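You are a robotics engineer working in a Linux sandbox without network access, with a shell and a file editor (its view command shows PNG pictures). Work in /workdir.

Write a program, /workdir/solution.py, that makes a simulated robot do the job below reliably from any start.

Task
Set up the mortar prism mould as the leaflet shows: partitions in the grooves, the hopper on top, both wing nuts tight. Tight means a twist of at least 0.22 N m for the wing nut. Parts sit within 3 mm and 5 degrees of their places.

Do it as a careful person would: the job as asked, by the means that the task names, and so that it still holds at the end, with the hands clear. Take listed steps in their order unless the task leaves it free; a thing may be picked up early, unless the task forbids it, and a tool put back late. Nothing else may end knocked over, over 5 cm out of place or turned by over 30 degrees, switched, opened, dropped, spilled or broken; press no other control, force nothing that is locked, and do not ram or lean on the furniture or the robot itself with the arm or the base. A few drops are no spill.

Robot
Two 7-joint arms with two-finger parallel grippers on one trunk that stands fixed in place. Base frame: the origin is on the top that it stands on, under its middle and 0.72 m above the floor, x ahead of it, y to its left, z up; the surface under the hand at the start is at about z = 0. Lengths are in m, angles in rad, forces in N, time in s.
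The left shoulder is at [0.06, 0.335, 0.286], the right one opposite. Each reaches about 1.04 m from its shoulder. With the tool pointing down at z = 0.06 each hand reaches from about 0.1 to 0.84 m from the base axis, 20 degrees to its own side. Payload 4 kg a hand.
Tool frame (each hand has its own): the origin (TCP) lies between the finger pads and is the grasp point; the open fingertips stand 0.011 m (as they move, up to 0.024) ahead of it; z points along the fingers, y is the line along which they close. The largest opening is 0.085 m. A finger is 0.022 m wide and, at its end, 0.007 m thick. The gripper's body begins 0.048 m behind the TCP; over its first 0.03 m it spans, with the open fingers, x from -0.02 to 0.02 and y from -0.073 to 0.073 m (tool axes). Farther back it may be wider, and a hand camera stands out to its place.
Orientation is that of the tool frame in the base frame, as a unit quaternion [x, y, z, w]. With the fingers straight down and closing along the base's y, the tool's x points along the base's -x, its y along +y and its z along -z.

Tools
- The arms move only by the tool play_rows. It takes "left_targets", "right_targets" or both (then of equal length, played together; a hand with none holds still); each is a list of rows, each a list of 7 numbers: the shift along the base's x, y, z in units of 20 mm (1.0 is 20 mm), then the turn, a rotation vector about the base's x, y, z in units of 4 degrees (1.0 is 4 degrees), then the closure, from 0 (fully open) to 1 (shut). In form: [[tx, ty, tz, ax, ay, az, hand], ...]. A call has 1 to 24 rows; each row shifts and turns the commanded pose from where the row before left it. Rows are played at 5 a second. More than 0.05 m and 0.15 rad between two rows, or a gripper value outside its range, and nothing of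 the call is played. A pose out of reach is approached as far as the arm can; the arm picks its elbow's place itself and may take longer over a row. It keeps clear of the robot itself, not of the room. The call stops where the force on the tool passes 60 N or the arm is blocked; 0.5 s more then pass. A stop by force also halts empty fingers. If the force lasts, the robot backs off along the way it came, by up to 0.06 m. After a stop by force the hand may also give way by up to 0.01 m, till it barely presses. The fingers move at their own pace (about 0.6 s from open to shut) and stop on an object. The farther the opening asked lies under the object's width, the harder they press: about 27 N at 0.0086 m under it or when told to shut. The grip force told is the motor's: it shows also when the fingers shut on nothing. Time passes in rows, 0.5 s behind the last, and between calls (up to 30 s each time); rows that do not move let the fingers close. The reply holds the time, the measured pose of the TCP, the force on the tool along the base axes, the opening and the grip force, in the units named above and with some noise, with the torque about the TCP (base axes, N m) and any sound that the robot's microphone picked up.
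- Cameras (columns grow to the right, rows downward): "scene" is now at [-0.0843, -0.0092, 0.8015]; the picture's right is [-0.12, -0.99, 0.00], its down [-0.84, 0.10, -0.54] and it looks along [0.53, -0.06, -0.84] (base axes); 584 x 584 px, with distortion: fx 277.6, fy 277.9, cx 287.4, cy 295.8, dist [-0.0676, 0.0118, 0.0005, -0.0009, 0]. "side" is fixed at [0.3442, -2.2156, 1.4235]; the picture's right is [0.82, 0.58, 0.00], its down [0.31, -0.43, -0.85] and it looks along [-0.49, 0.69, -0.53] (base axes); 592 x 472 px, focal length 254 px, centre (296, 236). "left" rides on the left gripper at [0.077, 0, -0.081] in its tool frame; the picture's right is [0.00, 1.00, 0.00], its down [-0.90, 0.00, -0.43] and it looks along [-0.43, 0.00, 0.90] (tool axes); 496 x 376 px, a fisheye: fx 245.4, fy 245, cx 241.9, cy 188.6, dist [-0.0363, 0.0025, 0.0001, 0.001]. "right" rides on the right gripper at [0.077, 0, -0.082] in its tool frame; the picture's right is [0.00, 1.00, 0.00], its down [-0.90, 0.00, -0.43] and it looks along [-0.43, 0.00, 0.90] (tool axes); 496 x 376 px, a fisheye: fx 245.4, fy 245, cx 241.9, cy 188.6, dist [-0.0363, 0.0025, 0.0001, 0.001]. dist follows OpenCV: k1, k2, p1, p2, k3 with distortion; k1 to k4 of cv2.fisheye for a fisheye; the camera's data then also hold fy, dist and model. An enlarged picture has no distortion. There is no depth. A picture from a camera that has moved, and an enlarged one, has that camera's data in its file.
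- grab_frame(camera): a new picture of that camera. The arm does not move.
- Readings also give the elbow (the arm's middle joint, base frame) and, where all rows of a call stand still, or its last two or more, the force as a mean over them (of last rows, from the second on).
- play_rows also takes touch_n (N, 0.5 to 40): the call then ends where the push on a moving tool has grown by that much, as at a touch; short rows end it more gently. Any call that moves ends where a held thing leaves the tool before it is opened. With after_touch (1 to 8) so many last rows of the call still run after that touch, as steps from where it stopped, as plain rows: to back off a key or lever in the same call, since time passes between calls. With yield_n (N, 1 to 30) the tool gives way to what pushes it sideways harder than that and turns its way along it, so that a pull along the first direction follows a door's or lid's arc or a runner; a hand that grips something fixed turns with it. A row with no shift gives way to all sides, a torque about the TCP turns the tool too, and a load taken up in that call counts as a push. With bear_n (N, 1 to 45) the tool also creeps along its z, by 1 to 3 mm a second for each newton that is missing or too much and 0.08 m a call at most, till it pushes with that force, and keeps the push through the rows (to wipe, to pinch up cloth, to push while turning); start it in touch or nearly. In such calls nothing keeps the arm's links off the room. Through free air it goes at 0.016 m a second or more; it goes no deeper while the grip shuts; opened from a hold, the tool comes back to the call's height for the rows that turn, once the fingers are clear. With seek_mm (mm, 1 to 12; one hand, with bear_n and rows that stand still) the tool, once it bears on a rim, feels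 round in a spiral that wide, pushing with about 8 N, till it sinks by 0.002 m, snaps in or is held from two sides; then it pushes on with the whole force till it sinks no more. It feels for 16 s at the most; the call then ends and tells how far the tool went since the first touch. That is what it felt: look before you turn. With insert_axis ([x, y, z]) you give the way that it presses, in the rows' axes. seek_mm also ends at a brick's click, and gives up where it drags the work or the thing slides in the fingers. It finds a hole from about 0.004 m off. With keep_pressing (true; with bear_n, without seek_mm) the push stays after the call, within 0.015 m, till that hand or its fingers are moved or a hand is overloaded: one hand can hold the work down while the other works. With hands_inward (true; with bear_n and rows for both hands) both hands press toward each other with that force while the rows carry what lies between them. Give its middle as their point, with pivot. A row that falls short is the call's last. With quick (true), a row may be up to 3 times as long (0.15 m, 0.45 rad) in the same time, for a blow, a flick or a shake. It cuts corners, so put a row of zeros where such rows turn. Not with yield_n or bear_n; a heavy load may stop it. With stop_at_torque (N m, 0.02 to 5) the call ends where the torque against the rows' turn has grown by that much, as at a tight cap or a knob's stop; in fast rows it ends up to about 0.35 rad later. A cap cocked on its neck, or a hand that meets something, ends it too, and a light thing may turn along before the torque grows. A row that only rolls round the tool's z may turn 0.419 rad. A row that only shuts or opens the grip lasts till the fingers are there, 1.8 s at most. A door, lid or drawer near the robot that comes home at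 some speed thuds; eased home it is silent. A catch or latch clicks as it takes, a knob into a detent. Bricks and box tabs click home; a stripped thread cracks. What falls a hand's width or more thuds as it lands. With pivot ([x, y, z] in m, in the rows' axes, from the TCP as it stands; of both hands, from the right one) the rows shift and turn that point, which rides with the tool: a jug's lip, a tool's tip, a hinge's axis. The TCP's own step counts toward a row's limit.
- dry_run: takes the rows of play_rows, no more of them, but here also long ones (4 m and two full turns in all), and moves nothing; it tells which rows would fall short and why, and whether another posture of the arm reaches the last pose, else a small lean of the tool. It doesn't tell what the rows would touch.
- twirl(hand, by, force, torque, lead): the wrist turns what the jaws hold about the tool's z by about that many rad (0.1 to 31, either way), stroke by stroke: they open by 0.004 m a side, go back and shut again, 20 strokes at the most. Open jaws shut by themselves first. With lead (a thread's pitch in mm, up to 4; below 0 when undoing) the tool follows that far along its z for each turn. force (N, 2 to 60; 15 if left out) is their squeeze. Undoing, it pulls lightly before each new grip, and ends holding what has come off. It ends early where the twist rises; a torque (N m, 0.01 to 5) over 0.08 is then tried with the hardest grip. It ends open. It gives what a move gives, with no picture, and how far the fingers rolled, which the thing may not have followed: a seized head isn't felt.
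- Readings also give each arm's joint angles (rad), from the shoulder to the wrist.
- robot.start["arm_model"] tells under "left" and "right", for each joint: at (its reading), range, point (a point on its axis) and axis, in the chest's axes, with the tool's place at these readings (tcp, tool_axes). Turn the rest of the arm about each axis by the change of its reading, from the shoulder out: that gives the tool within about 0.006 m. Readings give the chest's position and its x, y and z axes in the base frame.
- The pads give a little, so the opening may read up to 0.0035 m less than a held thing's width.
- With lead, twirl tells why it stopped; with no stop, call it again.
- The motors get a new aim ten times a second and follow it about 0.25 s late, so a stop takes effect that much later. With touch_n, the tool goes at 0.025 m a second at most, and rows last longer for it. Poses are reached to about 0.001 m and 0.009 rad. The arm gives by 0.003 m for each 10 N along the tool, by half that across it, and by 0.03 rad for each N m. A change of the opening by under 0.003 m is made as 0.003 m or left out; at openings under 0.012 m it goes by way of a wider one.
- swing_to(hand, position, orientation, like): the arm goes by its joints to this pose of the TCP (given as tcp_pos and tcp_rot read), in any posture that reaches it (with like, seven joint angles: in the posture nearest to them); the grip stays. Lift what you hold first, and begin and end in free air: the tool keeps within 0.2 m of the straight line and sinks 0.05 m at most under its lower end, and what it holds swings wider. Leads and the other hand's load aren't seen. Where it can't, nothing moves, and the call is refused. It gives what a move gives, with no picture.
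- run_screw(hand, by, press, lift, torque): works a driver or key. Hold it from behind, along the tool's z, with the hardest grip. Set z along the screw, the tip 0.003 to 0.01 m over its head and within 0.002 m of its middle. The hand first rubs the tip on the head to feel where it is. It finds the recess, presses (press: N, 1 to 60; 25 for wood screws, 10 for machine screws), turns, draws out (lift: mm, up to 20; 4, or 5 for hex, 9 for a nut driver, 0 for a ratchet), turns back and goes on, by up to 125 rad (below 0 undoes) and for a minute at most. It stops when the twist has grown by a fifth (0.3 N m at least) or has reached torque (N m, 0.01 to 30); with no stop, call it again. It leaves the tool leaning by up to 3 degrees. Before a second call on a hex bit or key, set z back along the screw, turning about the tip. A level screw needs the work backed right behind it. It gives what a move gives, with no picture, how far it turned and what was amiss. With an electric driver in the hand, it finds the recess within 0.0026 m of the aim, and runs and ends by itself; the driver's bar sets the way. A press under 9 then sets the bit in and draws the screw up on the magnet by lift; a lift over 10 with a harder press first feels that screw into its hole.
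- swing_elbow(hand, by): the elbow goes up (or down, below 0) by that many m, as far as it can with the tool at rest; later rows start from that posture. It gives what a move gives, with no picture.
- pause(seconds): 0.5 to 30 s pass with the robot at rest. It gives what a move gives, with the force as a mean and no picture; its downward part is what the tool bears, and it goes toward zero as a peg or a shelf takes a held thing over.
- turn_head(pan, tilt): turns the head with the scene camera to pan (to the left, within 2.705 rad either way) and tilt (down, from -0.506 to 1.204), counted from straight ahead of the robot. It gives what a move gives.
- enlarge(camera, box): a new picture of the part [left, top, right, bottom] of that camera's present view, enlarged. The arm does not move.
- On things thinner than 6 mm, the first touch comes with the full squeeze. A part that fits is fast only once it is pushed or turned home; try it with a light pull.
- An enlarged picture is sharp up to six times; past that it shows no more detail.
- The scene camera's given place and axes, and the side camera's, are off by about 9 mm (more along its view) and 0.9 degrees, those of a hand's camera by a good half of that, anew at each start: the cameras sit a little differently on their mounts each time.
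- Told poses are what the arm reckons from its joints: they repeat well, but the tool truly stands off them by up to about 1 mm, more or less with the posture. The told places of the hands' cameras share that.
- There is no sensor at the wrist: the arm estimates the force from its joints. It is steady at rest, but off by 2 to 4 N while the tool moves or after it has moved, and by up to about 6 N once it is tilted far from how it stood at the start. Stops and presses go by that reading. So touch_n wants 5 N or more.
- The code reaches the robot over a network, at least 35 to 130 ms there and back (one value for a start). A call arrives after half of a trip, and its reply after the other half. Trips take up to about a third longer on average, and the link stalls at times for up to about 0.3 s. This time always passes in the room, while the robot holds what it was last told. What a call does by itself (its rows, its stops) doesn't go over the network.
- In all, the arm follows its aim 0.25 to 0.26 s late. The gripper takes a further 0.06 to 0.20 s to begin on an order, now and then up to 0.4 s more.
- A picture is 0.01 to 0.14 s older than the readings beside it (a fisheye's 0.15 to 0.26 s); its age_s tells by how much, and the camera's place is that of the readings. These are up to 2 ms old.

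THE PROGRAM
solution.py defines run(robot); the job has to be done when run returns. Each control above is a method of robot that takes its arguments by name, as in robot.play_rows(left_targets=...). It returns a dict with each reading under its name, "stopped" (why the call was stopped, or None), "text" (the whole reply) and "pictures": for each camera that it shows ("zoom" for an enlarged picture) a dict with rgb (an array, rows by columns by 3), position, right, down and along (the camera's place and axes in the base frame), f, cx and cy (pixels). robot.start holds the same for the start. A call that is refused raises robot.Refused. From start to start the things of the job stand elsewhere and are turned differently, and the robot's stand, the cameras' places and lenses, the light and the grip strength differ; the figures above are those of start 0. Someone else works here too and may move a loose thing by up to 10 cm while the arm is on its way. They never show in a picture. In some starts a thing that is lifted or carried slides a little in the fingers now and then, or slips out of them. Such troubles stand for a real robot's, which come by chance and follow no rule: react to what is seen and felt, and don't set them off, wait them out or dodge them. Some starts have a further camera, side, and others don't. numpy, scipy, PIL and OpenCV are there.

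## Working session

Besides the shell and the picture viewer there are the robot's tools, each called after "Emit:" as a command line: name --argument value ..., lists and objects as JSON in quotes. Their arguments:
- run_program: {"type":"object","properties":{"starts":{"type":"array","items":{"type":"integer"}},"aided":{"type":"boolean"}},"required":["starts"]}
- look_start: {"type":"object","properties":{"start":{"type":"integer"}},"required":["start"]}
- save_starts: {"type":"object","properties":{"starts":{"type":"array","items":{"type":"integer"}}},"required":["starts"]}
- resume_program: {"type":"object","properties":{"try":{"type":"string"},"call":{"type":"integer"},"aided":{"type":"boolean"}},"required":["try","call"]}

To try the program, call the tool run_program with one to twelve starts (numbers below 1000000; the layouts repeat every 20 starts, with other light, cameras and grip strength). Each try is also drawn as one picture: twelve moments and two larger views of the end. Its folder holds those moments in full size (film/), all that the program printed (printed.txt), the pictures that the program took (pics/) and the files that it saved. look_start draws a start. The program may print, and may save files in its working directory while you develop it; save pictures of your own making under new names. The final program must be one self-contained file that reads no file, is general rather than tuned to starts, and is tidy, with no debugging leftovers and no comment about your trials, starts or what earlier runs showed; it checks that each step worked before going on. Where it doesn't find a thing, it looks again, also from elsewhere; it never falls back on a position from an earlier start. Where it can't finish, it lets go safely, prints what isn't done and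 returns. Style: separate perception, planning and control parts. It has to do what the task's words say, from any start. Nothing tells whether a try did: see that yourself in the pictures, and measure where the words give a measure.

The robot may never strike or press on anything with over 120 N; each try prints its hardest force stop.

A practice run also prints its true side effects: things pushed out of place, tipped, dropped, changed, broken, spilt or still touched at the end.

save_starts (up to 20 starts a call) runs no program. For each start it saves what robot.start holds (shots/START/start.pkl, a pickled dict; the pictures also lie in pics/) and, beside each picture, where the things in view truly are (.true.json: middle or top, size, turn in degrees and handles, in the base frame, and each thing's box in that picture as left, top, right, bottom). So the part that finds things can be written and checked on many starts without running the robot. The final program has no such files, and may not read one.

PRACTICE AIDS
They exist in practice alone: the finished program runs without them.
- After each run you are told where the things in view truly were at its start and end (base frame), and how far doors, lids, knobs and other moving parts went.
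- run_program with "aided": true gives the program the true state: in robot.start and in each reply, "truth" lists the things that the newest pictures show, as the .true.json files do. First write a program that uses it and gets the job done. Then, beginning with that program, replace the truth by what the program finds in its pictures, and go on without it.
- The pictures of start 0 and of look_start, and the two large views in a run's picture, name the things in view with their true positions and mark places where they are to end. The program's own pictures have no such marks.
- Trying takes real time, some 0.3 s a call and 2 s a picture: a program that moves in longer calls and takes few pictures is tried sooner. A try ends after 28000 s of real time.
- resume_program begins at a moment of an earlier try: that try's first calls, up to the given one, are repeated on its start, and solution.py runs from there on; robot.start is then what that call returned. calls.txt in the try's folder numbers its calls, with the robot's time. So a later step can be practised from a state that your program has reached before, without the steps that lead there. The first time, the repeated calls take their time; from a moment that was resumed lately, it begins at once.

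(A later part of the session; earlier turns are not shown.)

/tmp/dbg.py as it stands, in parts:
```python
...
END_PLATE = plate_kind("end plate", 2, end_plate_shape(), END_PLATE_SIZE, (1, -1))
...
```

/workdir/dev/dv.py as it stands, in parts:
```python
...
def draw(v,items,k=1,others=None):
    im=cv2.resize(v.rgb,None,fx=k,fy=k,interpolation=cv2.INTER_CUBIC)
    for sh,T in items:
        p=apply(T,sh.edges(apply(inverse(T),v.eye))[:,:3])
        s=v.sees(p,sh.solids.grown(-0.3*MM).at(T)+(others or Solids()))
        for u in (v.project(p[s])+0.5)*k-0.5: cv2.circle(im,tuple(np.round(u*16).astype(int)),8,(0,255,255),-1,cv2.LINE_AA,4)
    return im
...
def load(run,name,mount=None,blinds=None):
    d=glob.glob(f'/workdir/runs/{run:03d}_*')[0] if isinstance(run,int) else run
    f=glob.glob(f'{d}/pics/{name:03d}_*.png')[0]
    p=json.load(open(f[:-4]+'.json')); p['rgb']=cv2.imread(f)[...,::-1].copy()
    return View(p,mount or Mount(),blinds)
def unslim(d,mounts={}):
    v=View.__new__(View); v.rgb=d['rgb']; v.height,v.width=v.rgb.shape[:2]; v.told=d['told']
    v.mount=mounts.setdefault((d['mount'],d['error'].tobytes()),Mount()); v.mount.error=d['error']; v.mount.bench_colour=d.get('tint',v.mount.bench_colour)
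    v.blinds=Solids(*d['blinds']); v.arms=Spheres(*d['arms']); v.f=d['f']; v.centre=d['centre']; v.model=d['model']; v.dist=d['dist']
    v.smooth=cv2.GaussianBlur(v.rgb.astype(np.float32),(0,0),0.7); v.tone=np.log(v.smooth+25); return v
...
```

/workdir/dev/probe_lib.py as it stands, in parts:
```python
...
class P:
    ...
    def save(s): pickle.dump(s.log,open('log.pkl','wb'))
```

```bash
cd /workdir/dev; grep -c "leant\|blocked" ../runs/075*/log.txt; grep -c "elbow off" ../runs/075*/log.txt; grep -h "elbow" ../runs/075*/log.txt | cut -c1-170| head -20; cut -c1-210 ../runs/075_start151/log.txt | sed -n '1,400p' | grep -v "  pull\|twist" | head -150
```

```text
../runs/075_start102/log.txt:0
../runs/075_start106/log.txt:0
../runs/075_start131/log.txt:0
../runs/075_start141/log.txt:0
../runs/075_start151/log.txt:0
../runs/075_start413/log.txt:0
../runs/075_start102/log.txt:0
../runs/075_start106/log.txt:4
../runs/075_start131/log.txt:0
../runs/075_start141/log.txt:4
../runs/075_start151/log.txt:2
../runs/075_start413/log.txt:0
  43 p10 67s    elbow off [ 0.0137 -0.0318 -0.0093] [ 2.04  0.28  2.48  2.12 -0.18  1.25 -2.36] [ 1.85  0.35  2.39  2.12 -0.25  1.28 -2.24]
 338 p59 608s    elbow off [-0.0289 -0.0123  0.0351] [-0.51  1.17 -2.12  1.98  0.96  1.86  0.94] [-0.58  1.08 -2.03  1.98  0.92  1.74  1.03]
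 368 p67 642s    elbow off [-0.0251  0.0195  0.0494] [ 1.31  1.15  2.07  1.82 -1.    1.9  -1.9 ] [ 1.36  1.01  1.94  1.83 -0.94  1.74 -1.99]
 700 p113 1247s    elbow off [-0.0452 -0.0228  0.0481] [ 1.32  1.03  2.27  1.98 -0.75  1.88 -1.62] [ 1.43  0.89  2.17  1.98 -0.7   1.72 -1.78]
 111 p22 224s    elbow off [ 0.0057 -0.0299  0.0215] [ 0.97  0.84  0.99  1.9  -0.64  1.49  0.37] [ 0.9   0.77  0.84  1.9  -0.58  1.42  0.26]
 237 p43 401s    elbow off [-0.0269  0.0031  0.0295] [ 1.04  1.09  2.21  2.07 -0.82  1.82 -1.85] [ 1.1   1.    2.15  2.07 -0.8   1.72 -1.94]
 241 p44 411s    elbow off [-0.0193  0.0133  0.0356] [ 1.38  1.16  2.04  1.75 -1.05  1.91 -2.58] [ 1.42  1.06  1.94  1.75 -0.99  1.79 -2.66]
 582 p92 978s    elbow (0.1389, -0.0069, 0.5439) [0.2302, -0.122, 0.6101]
 917 p124 1794s    elbow off [ 0.0194 -0.0215 -0.008 ] [-0.68  0.25 -1.3   2.26  0.32  0.84  0.68] [-0.71  0.32 -1.39  2.25  0.41  0.88  0.56]
 249 p38 973s    elbow off [-0.0256  0.0049  0.0333] [ 0.98  1.09  2.1   1.94 -0.91  1.83 -1.96] [ 1.03  1.    2.02  1.94 -0.87  1.72 -2.05]
 253 p39 977s    elbow off [-0.0181  0.0125  0.0314] [ 1.39  1.13  2.01  1.75 -1.04  1.88 -2.6 ] [ 1.43  1.05  1.92  1.74 -0.97  1.77 -2.67]
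  24 p6 30s cal [332.9 107.7  -0.   -0.    0.    0.5] 0.9 [ 0.3  0.7 -6.2 -0.   0.6  0.1]
  35 p10 42s   ease [ 1.3 -0.1  1.   2.   0.1  1.2 -0.3]
  36 p10 49s   swing right [ 0.3328 -0.2718  0.2793] [-0.9 -0.  -1.   2.   0.   1.2 -0.2]
  63 p16 88s cal [332.2 107.4   0.   -0.    0.    0.3] 0.92 [-3.   4.5  5.3 -0.   0.  -0. ]
  73 p20 96s   mould [ 0.   0.  -0.3  0.   0.   0. ] 
  73 p20 96s   misfit end plate [0.8558 0.1935 0.3823] 0.5
  73 p20 96s   seated? end plate 0.12 428
  73 p20 96s   mould [ 0.   0.  -0.3 -0.   0.   0. ] 
  73 p20 96s   misfit end plate [ 0.6016 -1.4988  0.1094] 0.1
  73 p20 96s   seated? end plate 0.13 424
  73 p20 96s survey end plate upright (0.3365 0.2979 0.0239) 0 s0.86; end plate upright (0.2416 0.4296 0.0251) 0 s0.76; partition upright (0.3374 0.3855 0.0241) 0 s0.89; partition upright (0.2989 0.5647 0.0195)
  73 p20 96s ----
  73 p20 96s   ease [-0.9 -0.  -1.   2.   0.   1.2 -0.2]
  74 p20 119s   swing right [ 0.3328 -0.2719  0.2793] [-0.9 -0.  -1.   2.   0.   1.2 -0.2]
  82 p22 128s  see end plate upright (0.3368 0.2977 0.0243) 0 s0.91 was [ 0.3 -0.1  0.4 -0.1  0.1  0. ]
  82 p22 128s PLAN left slot pitch-35 roll-0 bite20 open30 c2.6
  87 p22 137s   grasp w=0.0139 21.9
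  97 p23 148s   held [ 0.4 -0.2  0.6  0.2 -0.3  0.3] 0.99 236
 100 p24 150s   held [ 0.5 -0.2  0.2  0.1 -0.  -0.1] 0.96 235
 100 p24 150s   mould [-0.1  0.2 -0.   0.   0.   0.1] 
 102 p24 154s   lowered [ 0.1 -0.2 -0.  -0.1  0.  -0.3] [-1.1  0.3 -3.4]
 107 p25 158s   mould [ 0.4  0.7 -0.1  0.   0.  -0. ] 
 107 p25 158s   misfit end plate [-0.7169 -0.4906 -0.3719] 0.3
 107 p25 158s   seated? end plate 1.0 267
 107 p25 158s ----
 110 p25 177s   swing left [0.2579 0.4286 0.1999] [-1.4  0.3 -1.2  2.2  0.3  1.1 -0. ]
 111 p25 178s    replan [-1.082  0.49  -0.97   2.299  0.59   0.873 -0.33 ]
 113 p25 183s   swing left [0.2577 0.4285 0.2003] [-2.4 -0.4 -1.6  2.2 -0.3  1.1  0.9]
 120 p27 189s  see end plate upright (0.2414 0.4295 0.0256) 0 s0.96 was [-0.2 -0.1  0.5 -0.7  0.   0.2]
 120 p27 189s PLAN left -> end plate upright (0.3322 0.1074 0.0320) 0 s1.00 pitch-12 roll0 bite20 open30 c6.4
 125 p27 206s   grasp w=0.0139 21.2
 136 p27 220s   grasp w=0.0139 21.8
 202 p27 906s    lowered end [177.2 428.4  44.7 171.3   0.4 -54.1] [-3.9 -1.2  2.6]
 208 p28 914s  see end plate upright (0.2094 0.4363 0.0395) 176 s0.59 was [-32.6   7.8   8.5   0.    2.8 175.6]
 208 p28 914s    slid -32.6 7.8 [-5.2 -1.   2.4 -0.  -0.5 -0. ]
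 211 p29 918s  see end plate askew (0.2030 0.4391 0.0443) -5 s0.89 was [-6.4 10.7 13.3 -2.5 -2.5 -5.7]
 211 p29 918s    slid -6.4 10.7 [ 5.2 -0.4 -5.5  0.  -0.   0.1]
 215 p29 925s SETBACK Jammed('the jaws do not close on the end plate as planned')
 217 p29 928s   ease [-2.6 -0.3 -1.7  1.8 -0.3  1.3  1. ]
 218 p29 937s   swing left [0.3317 0.5076 0.2799] [ 0.6  0.1  1.3  1.9 -0.1  1.2  0.8]
 249 p38 973s    elbow off [-0.0256  0.0049  0.0333] [ 0.98  1.09  2.1   1.94 -0.91  1.83 -1.96] [ 1.03  1.    2.02  1.94 -0.87  1.72 -2.05]
 252 p39 976s    replan [ 1.26   1.019  1.988  1.883 -0.913  1.745 -2.215]
 253 p39 977s    elbow off [-0.0181  0.0125  0.0314] [ 1.39  1.13  2.01  1.75 -1.04  1.88 -2.6 ] [ 1.43  1.05  1.92  1.74 -0.97  1.77 -2.67]
 275 p45 1000s   mould [ 0.1 -0.3 -0.3 -0.1 -0.  -0. ] 
 275 p45 1000s   misfit end plate [-1.9496  1.3191 10.3424] 0.3
 275 p45 1000s   seated? end plate 0.13 740
 275 p45 1000s survey end plate askew (0.2601 0.4381 0.0197) -163 s0.70; partition upright (0.3372 0.3846 0.0235) 0 s0.87; partition upright (0.2990 0.5648 0.0188) 1 s0.77; partition upright (0.4855 0.4465 0.02
 275 p45 1000s ----
 277 p45 1025s   swing left [0.283  0.4455 0.1999] [-0.8  0.1 -0.4  2.2  0.1  1.   0.1]
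 285 p47 1033s  see end plate flat (0.2612 0.4400 0.0183) -163 s0.92 was [-1.7 -1.5 -1.5  2.   7.  -0.2]
 285 p47 1033s PLAN left edges pitch12 roll-0 bite12 open56 c7.1
 290 p47 1040s    felt for it -3.1 [-0.8 -0.6  4.3] 0.0342
 292 p47 1042s    edges 0.4 [ 0.  -3.3  7.5] 0.0372
 293 p47 1043s   grasp w=0.0404 21.6
 304 p47 1060s   offer left [ 362.4 -112.1  140.   134.8   -0.3    0. ] [ 0.   0.8 -0.9  2.1 -0.5  0.  -0.1] [-0.7  0.4 -0.5  2.3 -0.8  0.9  1.1] [ 15.   -0.   26.5   0.  180.    0. ]
 306 p48 1061s   offered [ 1.7  3.8 -1.5 -3.2 -0.9  2. ] 0.21 300
 306 p48 1061s SETBACK Setback('the plate does not show in the hand that offers it')
 310 p48 1069s SETBACK Lost('a part had to be let go')
 341 p56 1106s   ease [ 0.3 -0.   0.2  2.   0.   1.2 -0.1]
 342 p56 1112s   swing right [ 0.3317 -0.2917  0.2801] [ 0.5 -0.1  0.4  2.   0.   1.2 -0.2]
 373 p64 1155s   mould [-0.   0.1 -0.2  0.  -0.   0. ] 
 373 p64 1155s   misfit end plate [ 2.0845  0.7687 10.9444] 0.2
 373 p64 1155s   seated? end plate 0.15 751
 373 p64 1155s survey end plate askew (0.3677 -0.1728 0.0279) 166 s0.66; partition upright (0.3376 0.3851 0.0251) 0 s0.92; partition upright (0.3000 0.5638 0.0206) 1 s0.87; partition upright (0.4799 0.4484 0.01
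 373 p64 1155s ----
 373 p64 1155s   ease [ 0.5 -0.1  0.4  2.   0.   1.2 -0.2]
 374 p64 1191s   swing right [ 0.3314 -0.2916  0.279 ] [ 0.6 -0.1  0.4  2.   0.   1.2 -0.2]
 382 p66 1198s  see end plate askew (0.3671 -0.1729 0.0279) 164 s0.91 was [  0.6   0.2  -0.  -14.5  -0.1  -3. ]
 382 p66 1198s PLAN right edges pitch0 roll-0 bite12 open56 c6.8
 387 p66 1207s    edges 0.0 [ 1.6 -3.5 -0.3] 0.0417
 388 p66 1208s   grasp w=0.0400 20.4
 397 p66 1247s   offer right [ 362.8 -112.1  140.7 -134.8   -0.    -0.1] [-0.   0.5 -0.1  2.3 -1.2  0.8  1.1] [-0.3  0.6 -1.1  2.2 -0.8  0.1  0.1] [-20.    0.   26.5 180.    0.    0. ]
 399 p67 1248s   offered [ 2.2 -2.6  0.9  4.8 -0.6 -0.4] 0.27 294
 399 p67 1248s SETBACK Setback('the plate does not show in the hand that offers it')
 401 p67 1280s   ! play_rows stopped in row 3 (right hand): the held thing left the tool; the commanded pose is now the measured one
 401 p67 1280s SETBACK Lost('the end plate slipped out of the jaws')
 429 p75 1315s   ease [ 0.7 -0.   0.5  2.   0.   1.2 -0.2]
 430 p75 1321s   swing right [ 0.3322 -0.2728  0.2797] [-0.9 -0.  -1.1  2.  -0.   1.2 -0.2]
 460 p83 1364s   mould [-0.1  0.  -0.5  0.   0.1 -0. ] 
 460 p83 1364s   misfit end plate [ 0.3737  0.0378 20.888 ] 0.4
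 460 p83 1364s   seated? end plate 0.13 854
 460 p83 1364s survey end plate askew (0.3905 -0.0278 0.0418) 60 s0.71; partition upright (0.3373 0.3854 0.0239) 0 s0.93; partition upright (0.2988 0.5646 0.0194) 1 s0.84; partition upright (0.4825 0.4478 0.019
 460 p83 1364s ----
 460 p83 1364s   ease [-0.9 -0.  -1.1  2.  -0.   1.2 -0.2]
 461 p83 1396s   swing right [ 0.3318 -0.2729  0.2793] [-0.9 -0.  -1.1  2.  -0.   1.2 -0.2]
 469 p85 1405s  see end plate askew (0.3908 -0.0283 0.0420) 55 s0.96 was [ -0.3  -0.5   0.1 -14.    0.   -5.3]
 469 p85 1405s PLAN right edges pitch0 roll-10 bite12 open56 c7.2
 474 p85 1414s    edges 0.0 [ 0.6 -3.   0. ] 0.0633
 475 p85 1415s   grasp w=0.0400 21.7
 484 p85 1456s   offer right [ 362.7 -112.4  139.7 -134.9    0.1    0.1] [-0.8  0.9 -1.2  2.3  0.1  0.3 -0.3] [ 0.1  0.4 -0.5  2.2 -1.4  0.5  0.7] [-20.    0.   26.5 180.    0.    0. ]
 486 p86 1456s   offered [  1.6  -1.3  -0.4 -10.3  -1.7   0.6] 0.31 361
 486 p86 1456s SETBACK Setback('the plate does not show in the hand that offers it')
 491 p87 1462s   held [ 0.3 10.6 -0.6  0.1 -0.5 23.6] 1.0 169
 493 p87 1467s   down [ 474.  -191.6   26.1 -113.5  114.6   24.1] [ 2.1 -2.3 -4. ] 0.04
 496 p87 1470s ----
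 510 p89 1489s  see partition flat (0.4744 -0.1594 0.0109) 90 s0.88 was [ 5.6  0.6  3.9 -0.   1.7 -0.3]
 510 p89 1489s PLAN NONE
 510 p89 1489s ----
 510 p89 1489s SETBACK Lost('no part for this step can be found and taken')
 563 p105 1558s   mould [-0.  -0.4 -0.4 -0.   0.  -0. ] 
 563 p105 1558s   misfit end plate [-1.7753  0.1469 19.2971] 0.2
 563 p105 1558s   seated? end plate 0.13 722
 563 p105 1558s survey end plate askew (0.4752 -0.1662 0.0078) -90 s0.71; partition upright (0.3370 0.3847 0.0235) 1 s0.90; partition upright (0.2986 0.5640 0.0195) 0 s0.83; partition upright (0.4855 0.4463 0.0
 563 p105 1558s ----
 572 p107 1584s  see partition flat (0.4746 -0.1594 0.0108) -90 s0.86 was [-6.8 -0.7  3.   0.1 -1.9 -0.3]
 572 p107 1584s PLAN NONE
 572 p107 1584s ----
 572 p107 1584s SETBACK Lost('no part for this step can be found and taken')
 597 p115 1610s   ease [-0.  -0.  -0.2  2.  -0.   1.2 -0.1]
 598 p115 1615s   swing right [ 0.3317 -0.2923  0.2793] [ 0.5 -0.1  0.3  2.   0.   1.2 -0.2]
 630 p123 1657s   mould [-0.  -0.  -0.2 -0.   0.  -0. ] 
 630 p123 1657s   misfit end plate [ 2.4293 -0.268  20.4839] 0.3
 630 p123 1657s   seated? end plate 0.13 775
 630 p123 1657s survey end plate askew (0.4758 -0.1677 0.0100) -91 s0.70; partition upright (0.3380 0.3851 0.0244) 0 s0.91; partition upright (0.2999 0.5642 0.0198) 1 s0.84; partition upright (0.4803 0.4491 0.0
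 630 p123 1657s ----
 630 p123 1657s   ease [ 0.5 -0.1  0.3  2.   0.   1.2 -0.2]
 631 p123 1679s   swing right [ 0.3315 -0.2925  0.2793] [ 0.6 -0.1  0.4  2.   0.   1.2 -0.2]
 640 p125 1689s  see end plate flat (0.4747 -0.1663 0.0078) -90 s0.93 was [-1.4 -1.1 -2.2  0.4  0.3  1.1]
 648 p127 1696s  see end plate flat (0.4749 -0.1667 0.0070) -90 s0.87 was [ 0.4  0.2 -0.8 -0.  -0.3 -0.1]
 648 p127 1696s PLAN right edges pitch0 roll-0 bite12 open56 c7.3
 654 p127 1705s    felt for it -3.7 [ 2.1 -0.9  0.8] 0.0205
 655 p127 1706s    edges 0.0 [ 0.6 -1.5  3.7] 0.0224
 656 p127 1706s   grasp w=0.0400 21.7
 665 p127 1746s   offer right [ 362.8 -112.1  139.8 -135.     0.1   -0. ] [-0.5  0.6 -0.6  2.3 -1.1  0.5  0.9] [ 0.4  0.4 -0.1  2.3 -1.4  0.6  0.8] [-20.    0.   26.5 180.    0.    0. ]
 667 p128 1747s   offered [  1.3  -2.6   0.4 -10.9  -0.7   0.8] 0.29 361
 667 p128 1747s SETBACK Setback('the plate does not show in the hand that offers it')
 667 p128 1747s    narrow or way out True
 669 p128 1752s    narrow or way out True
 670 p128 1755s    narrow or way out False
 670 p128 1755s    narrow or way out False
 672 p128 1778s   swing right [ 0.33   -0.1967  0.3259] [-0.1 -0.  -0.5  1.8 -0.   1.3  0.2]
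 673 p128 1780s   swing right [ 0.3232 -0.1947  0.3255] [-0.  -0.  -0.5  1.8 -0.   1.3  0.2]
 674 p128 1784s   swing right [ 0.3185 -0.1878  0.3252] [-1.  -0.  -1.5  1.8 -0.   1.3  0.1]
 675 p128 1789s   swing right [0.1604 0.0609 0.2997] [ 0.5  0.6 -1.3  1.6  0.5  1.4 -0.3]
 678 p129 1792s   held [-5.6  6.5  0.4  0.1 -0.5 22.7] 0.8 169
 680 p129 1796s   down [160.4  65.   25.5 115.4 114.1 -23.3] [ 1.7 -2.5 -1.1] 0.04
 683 p129 1799s ----
 686 p129 1808s   ease [-1.  -0.  -1.1  2.  -0.   1.2  0.5]
 687 p129 1811s   swing right [ 0.3327 -0.2934  0.2806] [ 0.2 -0.   0.1  2.   0.   1.2  0.4]
 699 p131 1823s  see end plate flat (0.1589 0.0384 0.0068) -90 s0.95 was [ 6.6 -1.1 -0.2 -0.2  0.  -0.2]
 699 p131 1823s PLAN left edges pitch0 roll-0 bite12 open56 c6.6
 705 p131 1834s    felt for it -3.6 [ 0.3 -0.5  2.6] 0.0204
 706 p131 1835s    edges 0.0 [-0.1  0.5  6.5] 0.0225
 707 p131 1836s   grasp w=0.0400 22.2
 715 p131 1851s   offer left [ 360.5 -112.4  140.4  135.    -0.1    0. ] [ 0.   0.8 -0.9  2.1 -1.3  0.   0.7] [ 0.   0.3  0.4  2.4 -1.   1.1  1.1] [ 20.   -0.   26.5   0.  180.    0. ]
 717 p132 1852s   offered [ -1.2   4.    1.6 -25.1  -0.2   6.2] 0.57 279
 717 p132 1852s SETBACK Setback('the other hand cannot take the plate over')
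 723 p133 1866s   held [ 2.1 -5.3 -3.6  0.2 -3.1  3.3] 0.56 304
 724 p133 1869s   down [313.7 100.5  44.3  -1.4 167.3  37.7] [-0.7  0.4 -3.2] 0.04
 736 p133 1886s   ease [ 0.4 -0.1  0.2  2.   0.   1.2 -0.2]
```

View /workdir/runs/075_start151/film.png

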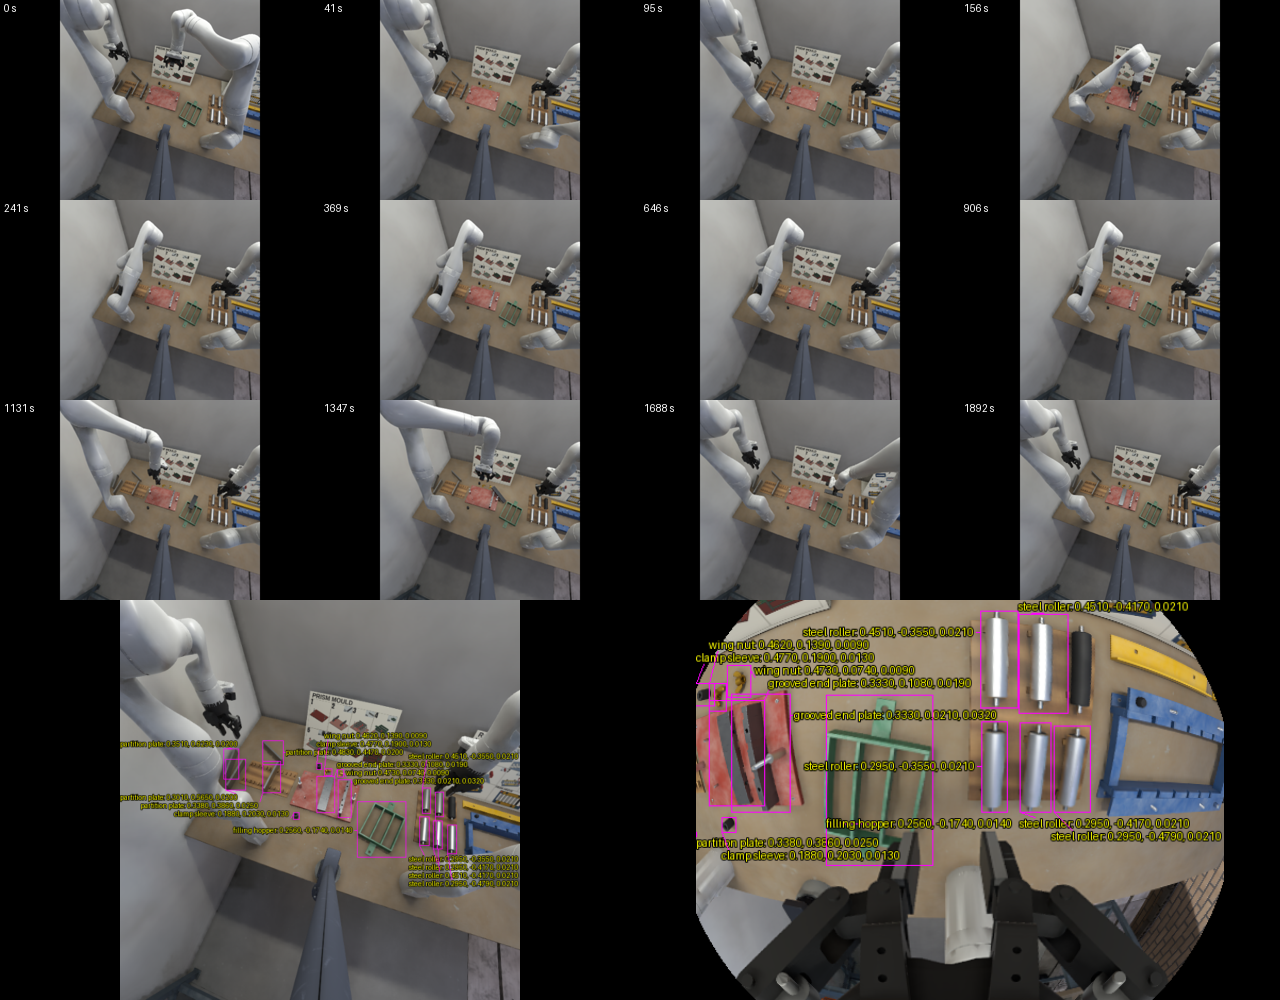

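```bash
cd /workdir/dev; export OMP_NUM_THREADS=1; grep -n "def fit_offered" -B2 -A28 src/*.py | cut -d- -f3- | head -60; grep -n "def fit_held" -A32 src/*.py | cut -d- -f3-; grep -n "def offers" -A50 src/s_plan.py | cut -d- -f2-; cat > u7.py <<'E'
from dv import *
ims=[]
for f in sorted(glob.glob('../runs/075_start151/v*_offer.pkl')):
    d=pickle.load(open(f,'rb')); v=unslim(d['views'][0])
    ims.append(cv2.resize(draw(v,[(END_PLATE.shape,d['guess'])]),(420,420)))
save('/tmp/o.png',np.vstack([np.hstack(ims[:3]),np.hstack(ims[3:]+[ims[0]*0])]))
E
python3 u7.py; grep -h "offered" ../runs/*/log.txt | cut -c1-100 | tail -40
```

```text
src/h_parts.py:230:def fit_offered(view, kind, guess, others):
    """The fit of a plate that the other hand holds out by its edges; it may have slid or rolled there."""
    sigma = [5 * MM, 4 * MM, 3 * MM, 0.15, 0.03, 0.06]
    starts = [lifted(guess, -sunk * MM) @ turn(X, roll * DEG) for sunk in (0, 5) for roll in (0, -15, 15, -30, 30)]
    fits = [fit_shape([view], kind.shape, start, sigma, 0.004, others, prior=guess) for start in starts]
    return max(fits, key=lambda fit: fit.support - 0.2 * angle_between(fit.pose, guess))


def fit_mould(views, scene, guess, kind):
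    """The frame of the base plate, fitted to what guides a kind of part: the grooves, or the pins and studs."""
    sigma = [MM, MM, 0.5 * MM, 0.002, 0.002, 0.005]
    shape = scene.mould() if kind is PARTITION else BASE.shape
    screens = union(thing.solids for thing in scene.assembled()[1:] if kind is not PARTITION)
    fit = fit_shape(views, shape, guess, sigma, 0.002, screens.at(guess @ inverse(scene.base.frame)))
    return fit.pose if fit.support > 0.4 else guess


def misfit(kind, part, seat):
    """How far a part is from its seat: in place, and in turn. A nut may be anywhere along its thread."""
    if kind is NUT:
        seat = lifted(seat, np.clip(part[2, 3] - seat[2, 3], -NUT_TRAVEL, 0))
    if kind in SMALL_PARTS:
        return distance(part, seat), min(tilt_of(part), np.pi - tilt_of(part))
    return distance(part, seat), min(angle_between(part @ S, seat) for S in symmetries(kind, flips=True))


def beside_grooves(views, scene, frame, partition):
    """How far a partition's worse end is beside its groove. The end plates have play, so they are fitted anew."""
    views = [view.hiding(PARTITION.shape.solids.at(partition)) for view in views]
src/h_parts.py:201:def fit_held(views, kind, guess, tool, others, jolted=False):
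    """The fit of a part in the jaws, where it may have slid down or swung between the pads.

    A partition is seen edge on, which tells little of its swing; unless jolted, it is taken to be as it was grasped.
    """
    across = tool[:3, 1]
    level = unit(np.cross(across, Z))
    pads = pose(guess[:3, 3], np.c_[level, across, np.cross(level, across)])
    in_pads = inverse(pads) @ guess
    shape = Group([(kind.shape, in_pads)])
    swings = jolted or kind is not PARTITION
    sideways = 3 * MM if jolted or kind in (END_PLATE, HOPPER) else MM
    sigma = [sideways, MM, 4 * MM, 0.012, 0.1 if swings else 0.002, 0.05 if kind is NUT else 0.012]
    starts = [lifted(pads, -sunk * MM) for sunk in (0, 4, 8, 12)]
    if kind is NUT and tilt_of(guess) < 0.2:
        starts += [start @ turn(Z, yaw * DEG) for start in starts for yaw in (-22, 22)]
        sigma[5] = 0.3
    fits = [fit_shape(views, shape, start, sigma, 0.002, others, prior=pads) for start in starts]
    if jolted or swings and max(fit.support for fit in fits) < 0.75:
        starts = [lifted(pads, -sunk * MM) @ turn(Y, angle * DEG)
                  for angle in (-5, 5, -10, 10, -15, 15) for sunk in (-4, 0, 5)]
        fits += [fit_shape(views, shape, start, sigma, 0.003, others, prior=pads) for start in starts]
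    best = max(fits, key=lambda fit: fit.support * min(fit.count / (0.7 * fits[0].count + 1), 1)
               - 4 * distance(fit.pose, pads))
    best = fit_shape(views, shape, best.pose, sigma, 0.0015, others, prior=pads)
    best.pose = best.pose @ in_pads
    return best


def fit_offered(view, kind, guess, others):
    """The fit of a plate that the other hand holds out by its edges; it may have slid or rolled there."""
    sigma = [5 * MM, 4 * MM, 3 * MM, 0.15, 0.03, 0.06]
    starts = [lifted(guess, -sunk * MM) @ turn(X, roll * DEG) for sunk in (0, 5) for roll in (0, -15, 15, -30, 30)]
343:    def offers(self, giver):
        """Tool poses at which the giver holds out its plate, aslant, so that the other arm can take its faces."""
        side, (x, y, _) = np.sign(giver.kinematics.shoulder[1]), self.scene.base.place
        router = Router(giver.kinematics, BENCH + self.scene.obstacles(), Spheres([-X], 0), giver.hand())
        for aside, height, ahead, yaw in itertools.product((0.22, -0.22, 0), (0.14, 0.19), (0.03, 0.1), (0, np.pi)):
            part = shift(x + ahead, y + aside, height) @ turn(X, -side * OFFER_TILT) @ DOWN @ turn(Z, yaw)
            roll = np.arcsin(giver.held.in_tool[2, 2]) * np.sign(giver.held.in_tool[1, 2])
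            tool = part @ turn(X, roll / 2)
            postures = router.postures(tool, [backed(tool)]) if router.hand_gap([tool])[0] > 0.03 else ()
            if len(postures):
                centres, radii, _ = link_spheres(giver.kinematics, postures[:1])
                if self.taking_over(giver, tool, Spheres(centres[0], radii)):
                    yield tool

    def next_move(self, things, helpers, early=False):
        """The cheapest move for one of the things: into a slot (unless `early`), to a resting place or another hand.

        Each way of moving comes with the least that it can cost, and a surcharge for the moves that must follow it.
        """
        ways = [(0, 0, self.into_slot, [] if early else things),
                (4.5, 0.5, lambda thing: self.staging(thing, helpers), things),
                (7, 5, lambda thing: self.taking(thing, edge_grips(thing.kind)), list(filter(fallen_plate, things))),
                (8, 6.5, self.freeing, [thing for thing in things if thing.kind in SMALL_PARTS]),
                (14, 11, self.shoving, [] if early else things)]
        best = None
        for self.narrow, (least, surcharge, way, suited) in itertools.product((False, True), ways):
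            for thing in suited:
                plan = way(thing) if not best or best.cost > least + NARROW_COST * self.narrow + 2 else None
                if plan:
                    plan.cost += surcharge + NARROW_COST * self.narrow
                best = cheapest([best, plan])
        return best
 294 p64 501s   offered [-0.2  0.3 -1.6  3.1 -1.6  0.6] 0.98 210
 438 p97 1186s   offered [-0.9 -1.2  0.1  0.5  0.6  0.6] 0.85 354
 658 p137 1506s   offered [-0.6  2.  -0.4  1.  -0.7  1.1] 0.98 207
 321 p65 708s   offered [-1.  -4.5 -1.1 -0.7  0.8  1. ] 0.97 215
 187 p35 311s   offered [-0.7 -2.3 -0.2 -3.5  0.5  1.6] 0.96 214
 313 p68 486s   offered [-0.4 -1.9  0.3 -0.9 -1.4  0.9] 0.98 225
 539 p122 1027s   offered [-1.2  0.2  0.1 -0.3  0.1 -0.2] 0.98 167
 199 p45 346s   offered [ 1.  -0.   0.1 -1.7 -0.8 -0.3] 0.95 331
 386 p82 626s   offered [-1.   1.1  0.7  7.6 -0.4  3. ] 0.36 215
 426 p88 692s   offered [ 0.5 -0.4  1.1 -1.5 -1.8  0.6] 0.97 213
 461 p88 1336s   offered [-0.6  1.5  0.   5.6 -0.   2.1] 0.96 358
 630 p132 1294s   offered [-1.1 -1.1 -0.  -0.6 -0.8  2.1] 0.99 210
 805 p164 1622s   offered [-0.5  1.9 -0.2  0.3 -0.2  1. ] 0.97 207
 198 p37 285s   offered [-0.3 -3.7  0.6  1.8 -0.4  0.7] 0.87 211
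 284 p48 1003s   offered [-1.1 -0.7  0.5 -0.7  0.1  0.1] 0.99 233
 345 p73 506s   offered [-0.5  0.6  0.5 -0.7 -0.1  0.2] 0.93 171
 261 p59 531s   offered [0.8 1.7 2.  8.  0.5 4.8] 0.46 303
 401 p89 651s   offered [-0.8  3.2 -1.1 -3.2  0.4  0.1] 0.38 203
 479 p108 792s   offered [-1.1 -0.9 -0.2 -1.5 -0.1  1.4] 0.99 213
 171 p43 300s   offered [-0.  -0.9  0.8  0.1  0.1  1.7] 0.99 233
 403 p83 659s   offered [0.4 0.3 0.3 0.5 0.5 1.8] 0.93 204
 403 p86 638s   offered [ 0.5  0.7  0.8 -2.3 -0.5  0.8] 0.94 204
 231 p49 385s   offered [-2.1  3.8  1.   1.5 -0.8  1.2] 0.95 330
 278 p59 466s   offered [0.7 1.2 0.7 0.8 0.1 1.4] 0.97 162
 420 p91 691s   offered [-1.1  0.4  1.4 -1.5 -0.9  1.2] 0.97 206
 163 p41 256s   offered [-0.4 -1.5  0.5 -1.   0.1 -0.1] 0.99 294
 263 p60 434s   offered [-1.5 -0.2  0.5  6.   0.3 -0.1] 0.96 336
 236 p51 367s   offered [ 0.8  2.7  0.1 -1.9 -1.6  1.7] 0.99 206
 375 p57 760s   offered [-0.7 -2.9  0.7  0.4  0.7  0.1] 0.83 237
 561 p107 1044s   offered [-2.5 -2.2  1.3  2.6 -0.6  3. ] 0.9 213
 679 p137 1072s   offered [-2.3 -2.5 -0.2 -3.3 -0.5  0.6] 0.94 225
 204 p46 337s   offered [-1.3 -0.6  0.7 -0.4  0.   2.9] 0.97 277
 198 p37 332s   offered [ 0.3 -2.6  0.7 -2.5 -1.1  1.5] 0.89 224
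 315 p65 867s   offered [ 1.   0.2  0.8 -0.6  1.2 -3.6] 0.98 301
 193 p37 319s   offered [ 0.3 -3.4  1.7 -3.  -1.2  0.9] 0.9 224
 306 p48 1061s   offered [ 1.7  3.8 -1.5 -3.2 -0.9  2. ] 0.21 300
 399 p67 1248s   offered [ 2.2 -2.6  0.9  4.8 -0.6 -0.4] 0.27 294
 486 p86 1456s   offered [  1.6  -1.3  -0.4 -10.3  -1.7   0.6] 0.31 361
 667 p128 1747s   offered [  1.3  -2.6   0.4 -10.9  -0.7   0.8] 0.29 361
 717 p132 1852s   offered [ -1.2   4.    1.6 -25.1  -0.2   6.2] 0.57 279
```

View /tmp/o.png

```text
The path /tmp/o.png does not exist. Please provide a valid path.
```

```bash
cd /workdir/dev; export OMP_NUM_THREADS=1; grep -n "def save" -A4 util.py; sed -i "s#save('/tmp/o.png',\(.*\))\$#cv2.imwrite('/tmp/o.png',\1[...,::-1])#" u7.py; python3 u7.py; grep -n "def taking_over" -A28 src/s_plan.py; grep -n "def taking(" -A25 src/s_plan.py; grep -n "def putting_away" -A25 src/s_plan.py; cat src/y_job.py
```

```text
29:def save(name,rgb): cv2.imwrite('/workdir/pics/'+name,np.ascontiguousarray(rgb[...,::-1]))
30-def grid(ims,n):
31-    ims=list(ims)
32-    while len(ims)%n: ims.append(ims[0]*0)
33-    return np.vstack([np.hstack(ims[i:i+n]) for i in range(0,len(ims),n)])
325:    def taking_over(self, giver, tool, links):
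326-        """The other arm's transfer for the plate that the giver holds out, with its tool and links there; or None."""
327-        taker, kind, solids = giver.other, giver.held.kind, BENCH + self.scene.obstacles()
328-        part, opening = tool @ giver.held.in_tool, round(THICKNESS[kind] + 0.018, 3)
329-        hand = gripper_spheres(opening) + gripper_spheres(THICKNESS[kind])
330-        jaws = (gripper_spheres(PLATE_HEIGHT) + gripper_spheres(PLATE_HEIGHT + 0.012)).at(tool)
331-        router = Router(taker.kinematics, solids, links, gripper_spheres(opening))
332-        for grip in sorted(taking_grips(kind), key=lambda grip: grip.cost):
333-            for S in symmetries(PARTITION, flips=True):
334-                T = part @ S @ grip.tool
335-                gap = sphere_gap(carried(hand, [T, backed(T, 0.03)]), hand.radii, jaws.centres, jaws.radii).min()
336-                if T[2, 2] < -0.4 and gap > HANDS_APART and len(router.postures(backed(T), [T])):
337-                    if kind is END_PLATE and S[1, 1] < 0:
338-                        grip = Grip(HALF_TURN @ grip.contact, grip.bite, grip.width)
339-                    return Transfer(taker, standing(kind, T @ inverse(grip.tool)),
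340-                                    grip, Stance(T, opening, backed), None, grip.cost)
341-        return None
342-
343-    def offers(self, giver):
344-        """Tool poses at which the giver holds out its plate, aslant, so that the other arm can take its faces."""
345-        side, (x, y, _) = np.sign(giver.kinematics.shoulder[1]), self.scene.base.place
346-        router = Router(giver.kinematics, BENCH + self.scene.obstacles(), Spheres([-X], 0), giver.hand())
347-        for aside, height, ahead, yaw in itertools.product((0.22, -0.22, 0), (0.14, 0.19), (0.03, 0.1), (0, np.pi)):
348-            part = shift(x + ahead, y + aside, height) @ turn(X, -side * OFFER_TILT) @ DOWN @ turn(Z, yaw)
349-            roll = np.arcsin(giver.held.in_tool[2, 2]) * np.sign(giver.held.in_tool[1, 2])
350-            tool = part @ turn(X, roll / 2)
351-            postures = router.postures(tool, [backed(tool)]) if router.hand_gap([tool])[0] > 0.03 else ()
352-            if len(postures):
353-                centres, radii, _ = link_spheres(giver.kinematics, postures[:1])
303:    def taking(self, thing, grips):
304-        """The cheapest transfer that only takes a thing, or None."""
305-        solids, best = self.near(thing.place, thing), None
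306-        for grip in sorted(grips, key=lambda grip: grip.cost):
307-            if best and best.cost < grip.cost + 3:
308-                break
309-            plans = [Transfer(arm, thing, grip, pick, None,
310-                              grip.cost + pick.cost / 2 + self.strain(arm, pick.tool, pick.tool))
311-                     for pick in self.picks(solids, thing, grip) for arm in self.arms]
312-            plans = [plan for plan in plans if not best or plan.cost < best.cost]
313-            best = cheapest([best] + [plan for plan in plans if self.can_pick(plan.arm, thing, plan.pick)])
314-        return best
315-
316-    def loosenings(self, thing):
317-        """The transfers that take a plate by an end; first by the one that juts out over the bare bench."""
318-        if thing.kind not in THICKNESS or thing.place[2] > PLATE_HEIGHT + RACK_HEIGHT:
319-            return []
320-        plans = [self.taking(thing, [grip for grip in end_grips(thing.kind) if grip.contact[0, 3] * side > 0])
321-                 for side in (-1, 1)]
322-        return sorted(filter(None, plans),
323-                      key=lambda plan: plan.cost - 600 * self.scene.bareness(plan.pick.tool[:3, 3]))
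324-
325-    def taking_over(self, giver, tool, links):
326-        """The other arm's transfer for the plate that the giver holds out, with its tool and links there; or None."""
327-        taker, kind, solids = giver.other, giver.held.kind, BENCH + self.scene.obstacles()
328-        part, opening = tool @ giver.held.in_tool, round(THICKNESS[kind] + 0.018, 3)
228:    def putting_away(self, arm, thing, grip):
229-        """The transfers that lay a thing, as the arm holds it, in a resting place."""
230-        flat = grip.across and thing.kind in THICKNESS
231-        for there in self.resting_places(thing, thing.rest if isinstance(grip, Pinch) else thing.kind.rests[flat]):
232-            if flat and (there.pose @ grip.tool)[2, 2] > 0:
233-                there = askew(thing.kind, there.pose @ HALF_TURN)
234-            place = self.placing(self.near(there.place, thing), there.pose, grip)
235-            if place and self.able(arm, thing, [lifted(place.tool), place.tool, place.way(place.tool)]):
236-                plan = Transfer(arm, thing, grip, None, place, place.cost)
237-                plan.result = there
238-                yield plan
239-
240-    def freeing(self, thing):
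241-        """A transfer that fetches a small part out of a tight place, or None."""
242-        taking = self.taking(thing, pinches(thing.kind))
243-        if not taking:
244-            return None
245-        held = askew(thing.kind, taking.pick.tool @ inverse(taking.grip.tool))
246-        then = Planner(self.scene.supposing(thing, None), [taking.arm])
247-        plan = next(then.putting_away(taking.arm, held, taking.grip), None)
248-        if plan:
249-            plan.thing, plan.pick, plan.cost = thing, taking.pick, taking.cost
250-        return plan
251-
252-    def pushing(self, thing, heading, length):
253-        """The move in which the shut fingers push a thing that far along the x of a level frame, or None."""


# ======================================================================
# The job
# ======================================================================

MOST_MOVES, MOST_IDLE_MOVES, MOST_SETBACKS_IN_A_ROW = 120, 7, 10
FAILED_FITS = ValueError, IndexError, cv2.error  # what a fit raises where the pictures give it nothing to work on


class Job:
    """Follows the leaflet step by step, and takes up a step again where it went wrong."""

    def __init__(self, robot):
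        self.fitter = Fitter(robot)
        self.scene, self.arms = self.fitter.scene, self.fitter.arms
        self.surveyed = False

    @contextlib.contextmanager
    def attempting(self, plan):
        """Note a plan that goes wrong, so that another is preferred next time."""
        try:
            yield
        except Setback:
            self.scene.failures.append(plan)
            self.scene.mishaps += [plan.thing.place, plan.arm.pose[:3, 3]]
            raise

    def closer_looks(self, things):
        """Each of the things as a closer look shows it, if a hand can get there."""
        for thing in things:
            with contextlib.suppress(Blocked):
                yield self.fitter.look_closer(thing)

    def move(self, things, choose):
        plan = choose(things, self.arms)
        if not plan:
            self.scene.mishaps += [thing.place for thing in (self.scene.base, *things)]
            plan = next(filter(None, (choose([thing], self.arms) for thing in self.closer_looks(things))), None)
        if not plan:
            raise Lost("no part for this step can be found and taken")
        with self.attempting(plan):
            plan = self.fitter.line_up(plan, lambda thing, arms: choose([thing], arms))
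            try:
                if plan:
                    self.fitter.perform(plan)
            except Jammed:
                if not self.loosen(plan.thing):
                    raise

    def loosen(self, thing):
        """Take a jammed or hemmed-in plate by an end, and work it loose. Returns whether an end could be taken."""
        for plan in Planner(self.scene, self.arms).loosenings(thing):
            with contextlib.suppress(Jammed):
                self.fitter.park(plan.arm.other)
                self.fitter.take_hold(plan)
            if plan.arm.held:
                self.fitter.work_loose(plan)
                return True
        return False

    def onward(self, things, arms):
        """The next move toward a slot. Parts that have fallen or lie on others go first, unless plans keep failing."""
        planner = Planner(self.scene, arms)
        fallen = [thing for thing in things if (fallen_plate(thing) or thing.ground > 0)
                  and sum(distance(plan.thing.frame, thing.frame) < 0.04 for plan in self.scene.failures) < 4]
        return (planner.next_move(fallen, self.arms)
                or planner.next_move([thing for thing in things if thing not in fallen], self.arms))

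    def aside(self, things, arms):
        return Planner(self.scene, arms).next_move(things, self.arms, early=True)

    def clear_the_way(self):
        """Small parts that the finished mould would wall in are first laid where they can be taken."""
        due = self.scene.open_slots()[0].kind
        for thing in [thing for thing in self.scene.things if thing.kind in SMALL_PARTS and thing.kind is not due]:
            later = Planner(self.scene.when_due(thing.kind), self.arms)
            if not later.graspable(thing, 2.5) and self.aside([thing], self.arms):
                self.move([thing], self.aside)

    def tighten(self):
        """Work on the higher of the nuts that are not tight."""
        slot = max(self.scene.open_slots(), key=lambda slot: slot.gap)
        plan = Planner(self.scene, self.arms).tightening(slot)
        if not plan:
            raise Lost("no way is found to turn a wing nut")
        with self.attempting(plan):
            self.fitter.screw_down(plan, next(other for other in self.scene.steps[-1] if other is not slot))

    def advance(self):
        """Make one move toward the leaflet's next step."""
        if not self.scene.base:
            return self.fitter.first_look()
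        for arm in self.arms:
            if arm.held:
                self.scene.mishaps.append(arm.pose[:3, 3])
                return self.fitter.let_go(arm)
        if not self.surveyed:
            self.fitter.survey()
            self.surveyed = True
            return self.clear_the_way()
        if all(slot.thing for slot in self.scene.slots):
            return self.tighten()
        kind = self.scene.open_slots()[0].kind
        return self.move([thing for thing in self.scene.things if thing.kind is kind], self.onward)

    def work(self):
        """Advance till the job is done or setbacks pile up. Where moves lead nowhere, the bench is surveyed anew."""
        setbacks = idle_moves = 0
        for _ in range(MOST_MOVES):
            progress = self.scene.progress()
            try:
                self.advance()
            except (Setback, *FAILED_FITS) as setback:
                say('SETBACK', repr(setback))
                print(f"Setback: {setback}.")
                self.surveyed &= not isinstance(setback, (Lost, *FAILED_FITS))
                setbacks += 1
            idle_moves += 1
            if self.scene.progress() > progress:
                setbacks = idle_moves = 0
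            if idle_moves == MOST_IDLE_MOVES or not self.surveyed:
                self.surveyed, idle_moves = False, 0
            if not self.scene.open_slots() or setbacks >= MOST_SETBACKS_IN_A_ROW:
                return

    def withdraw(self):
        steps = (self.fitter.let_go, self.fitter.park) if self.scene.base else ()
        for step, arm in itertools.product(steps, self.arms):
            with contextlib.suppress(Setback, *FAILED_FITS):
                step(arm)

    def report(self):
        missing = [f"{slot.kind.name} not {'tight' if slot.thing else 'in place'}"
                   for slot in self.scene.slots if not slot.done]
        print(f"Not done: {', '.join(missing)}." if missing else "The mould is set up and both wing nuts are tight.")


def run(robot):
    job = Job(robot)
    job.work()
    job.withdraw()
    job.report()
```

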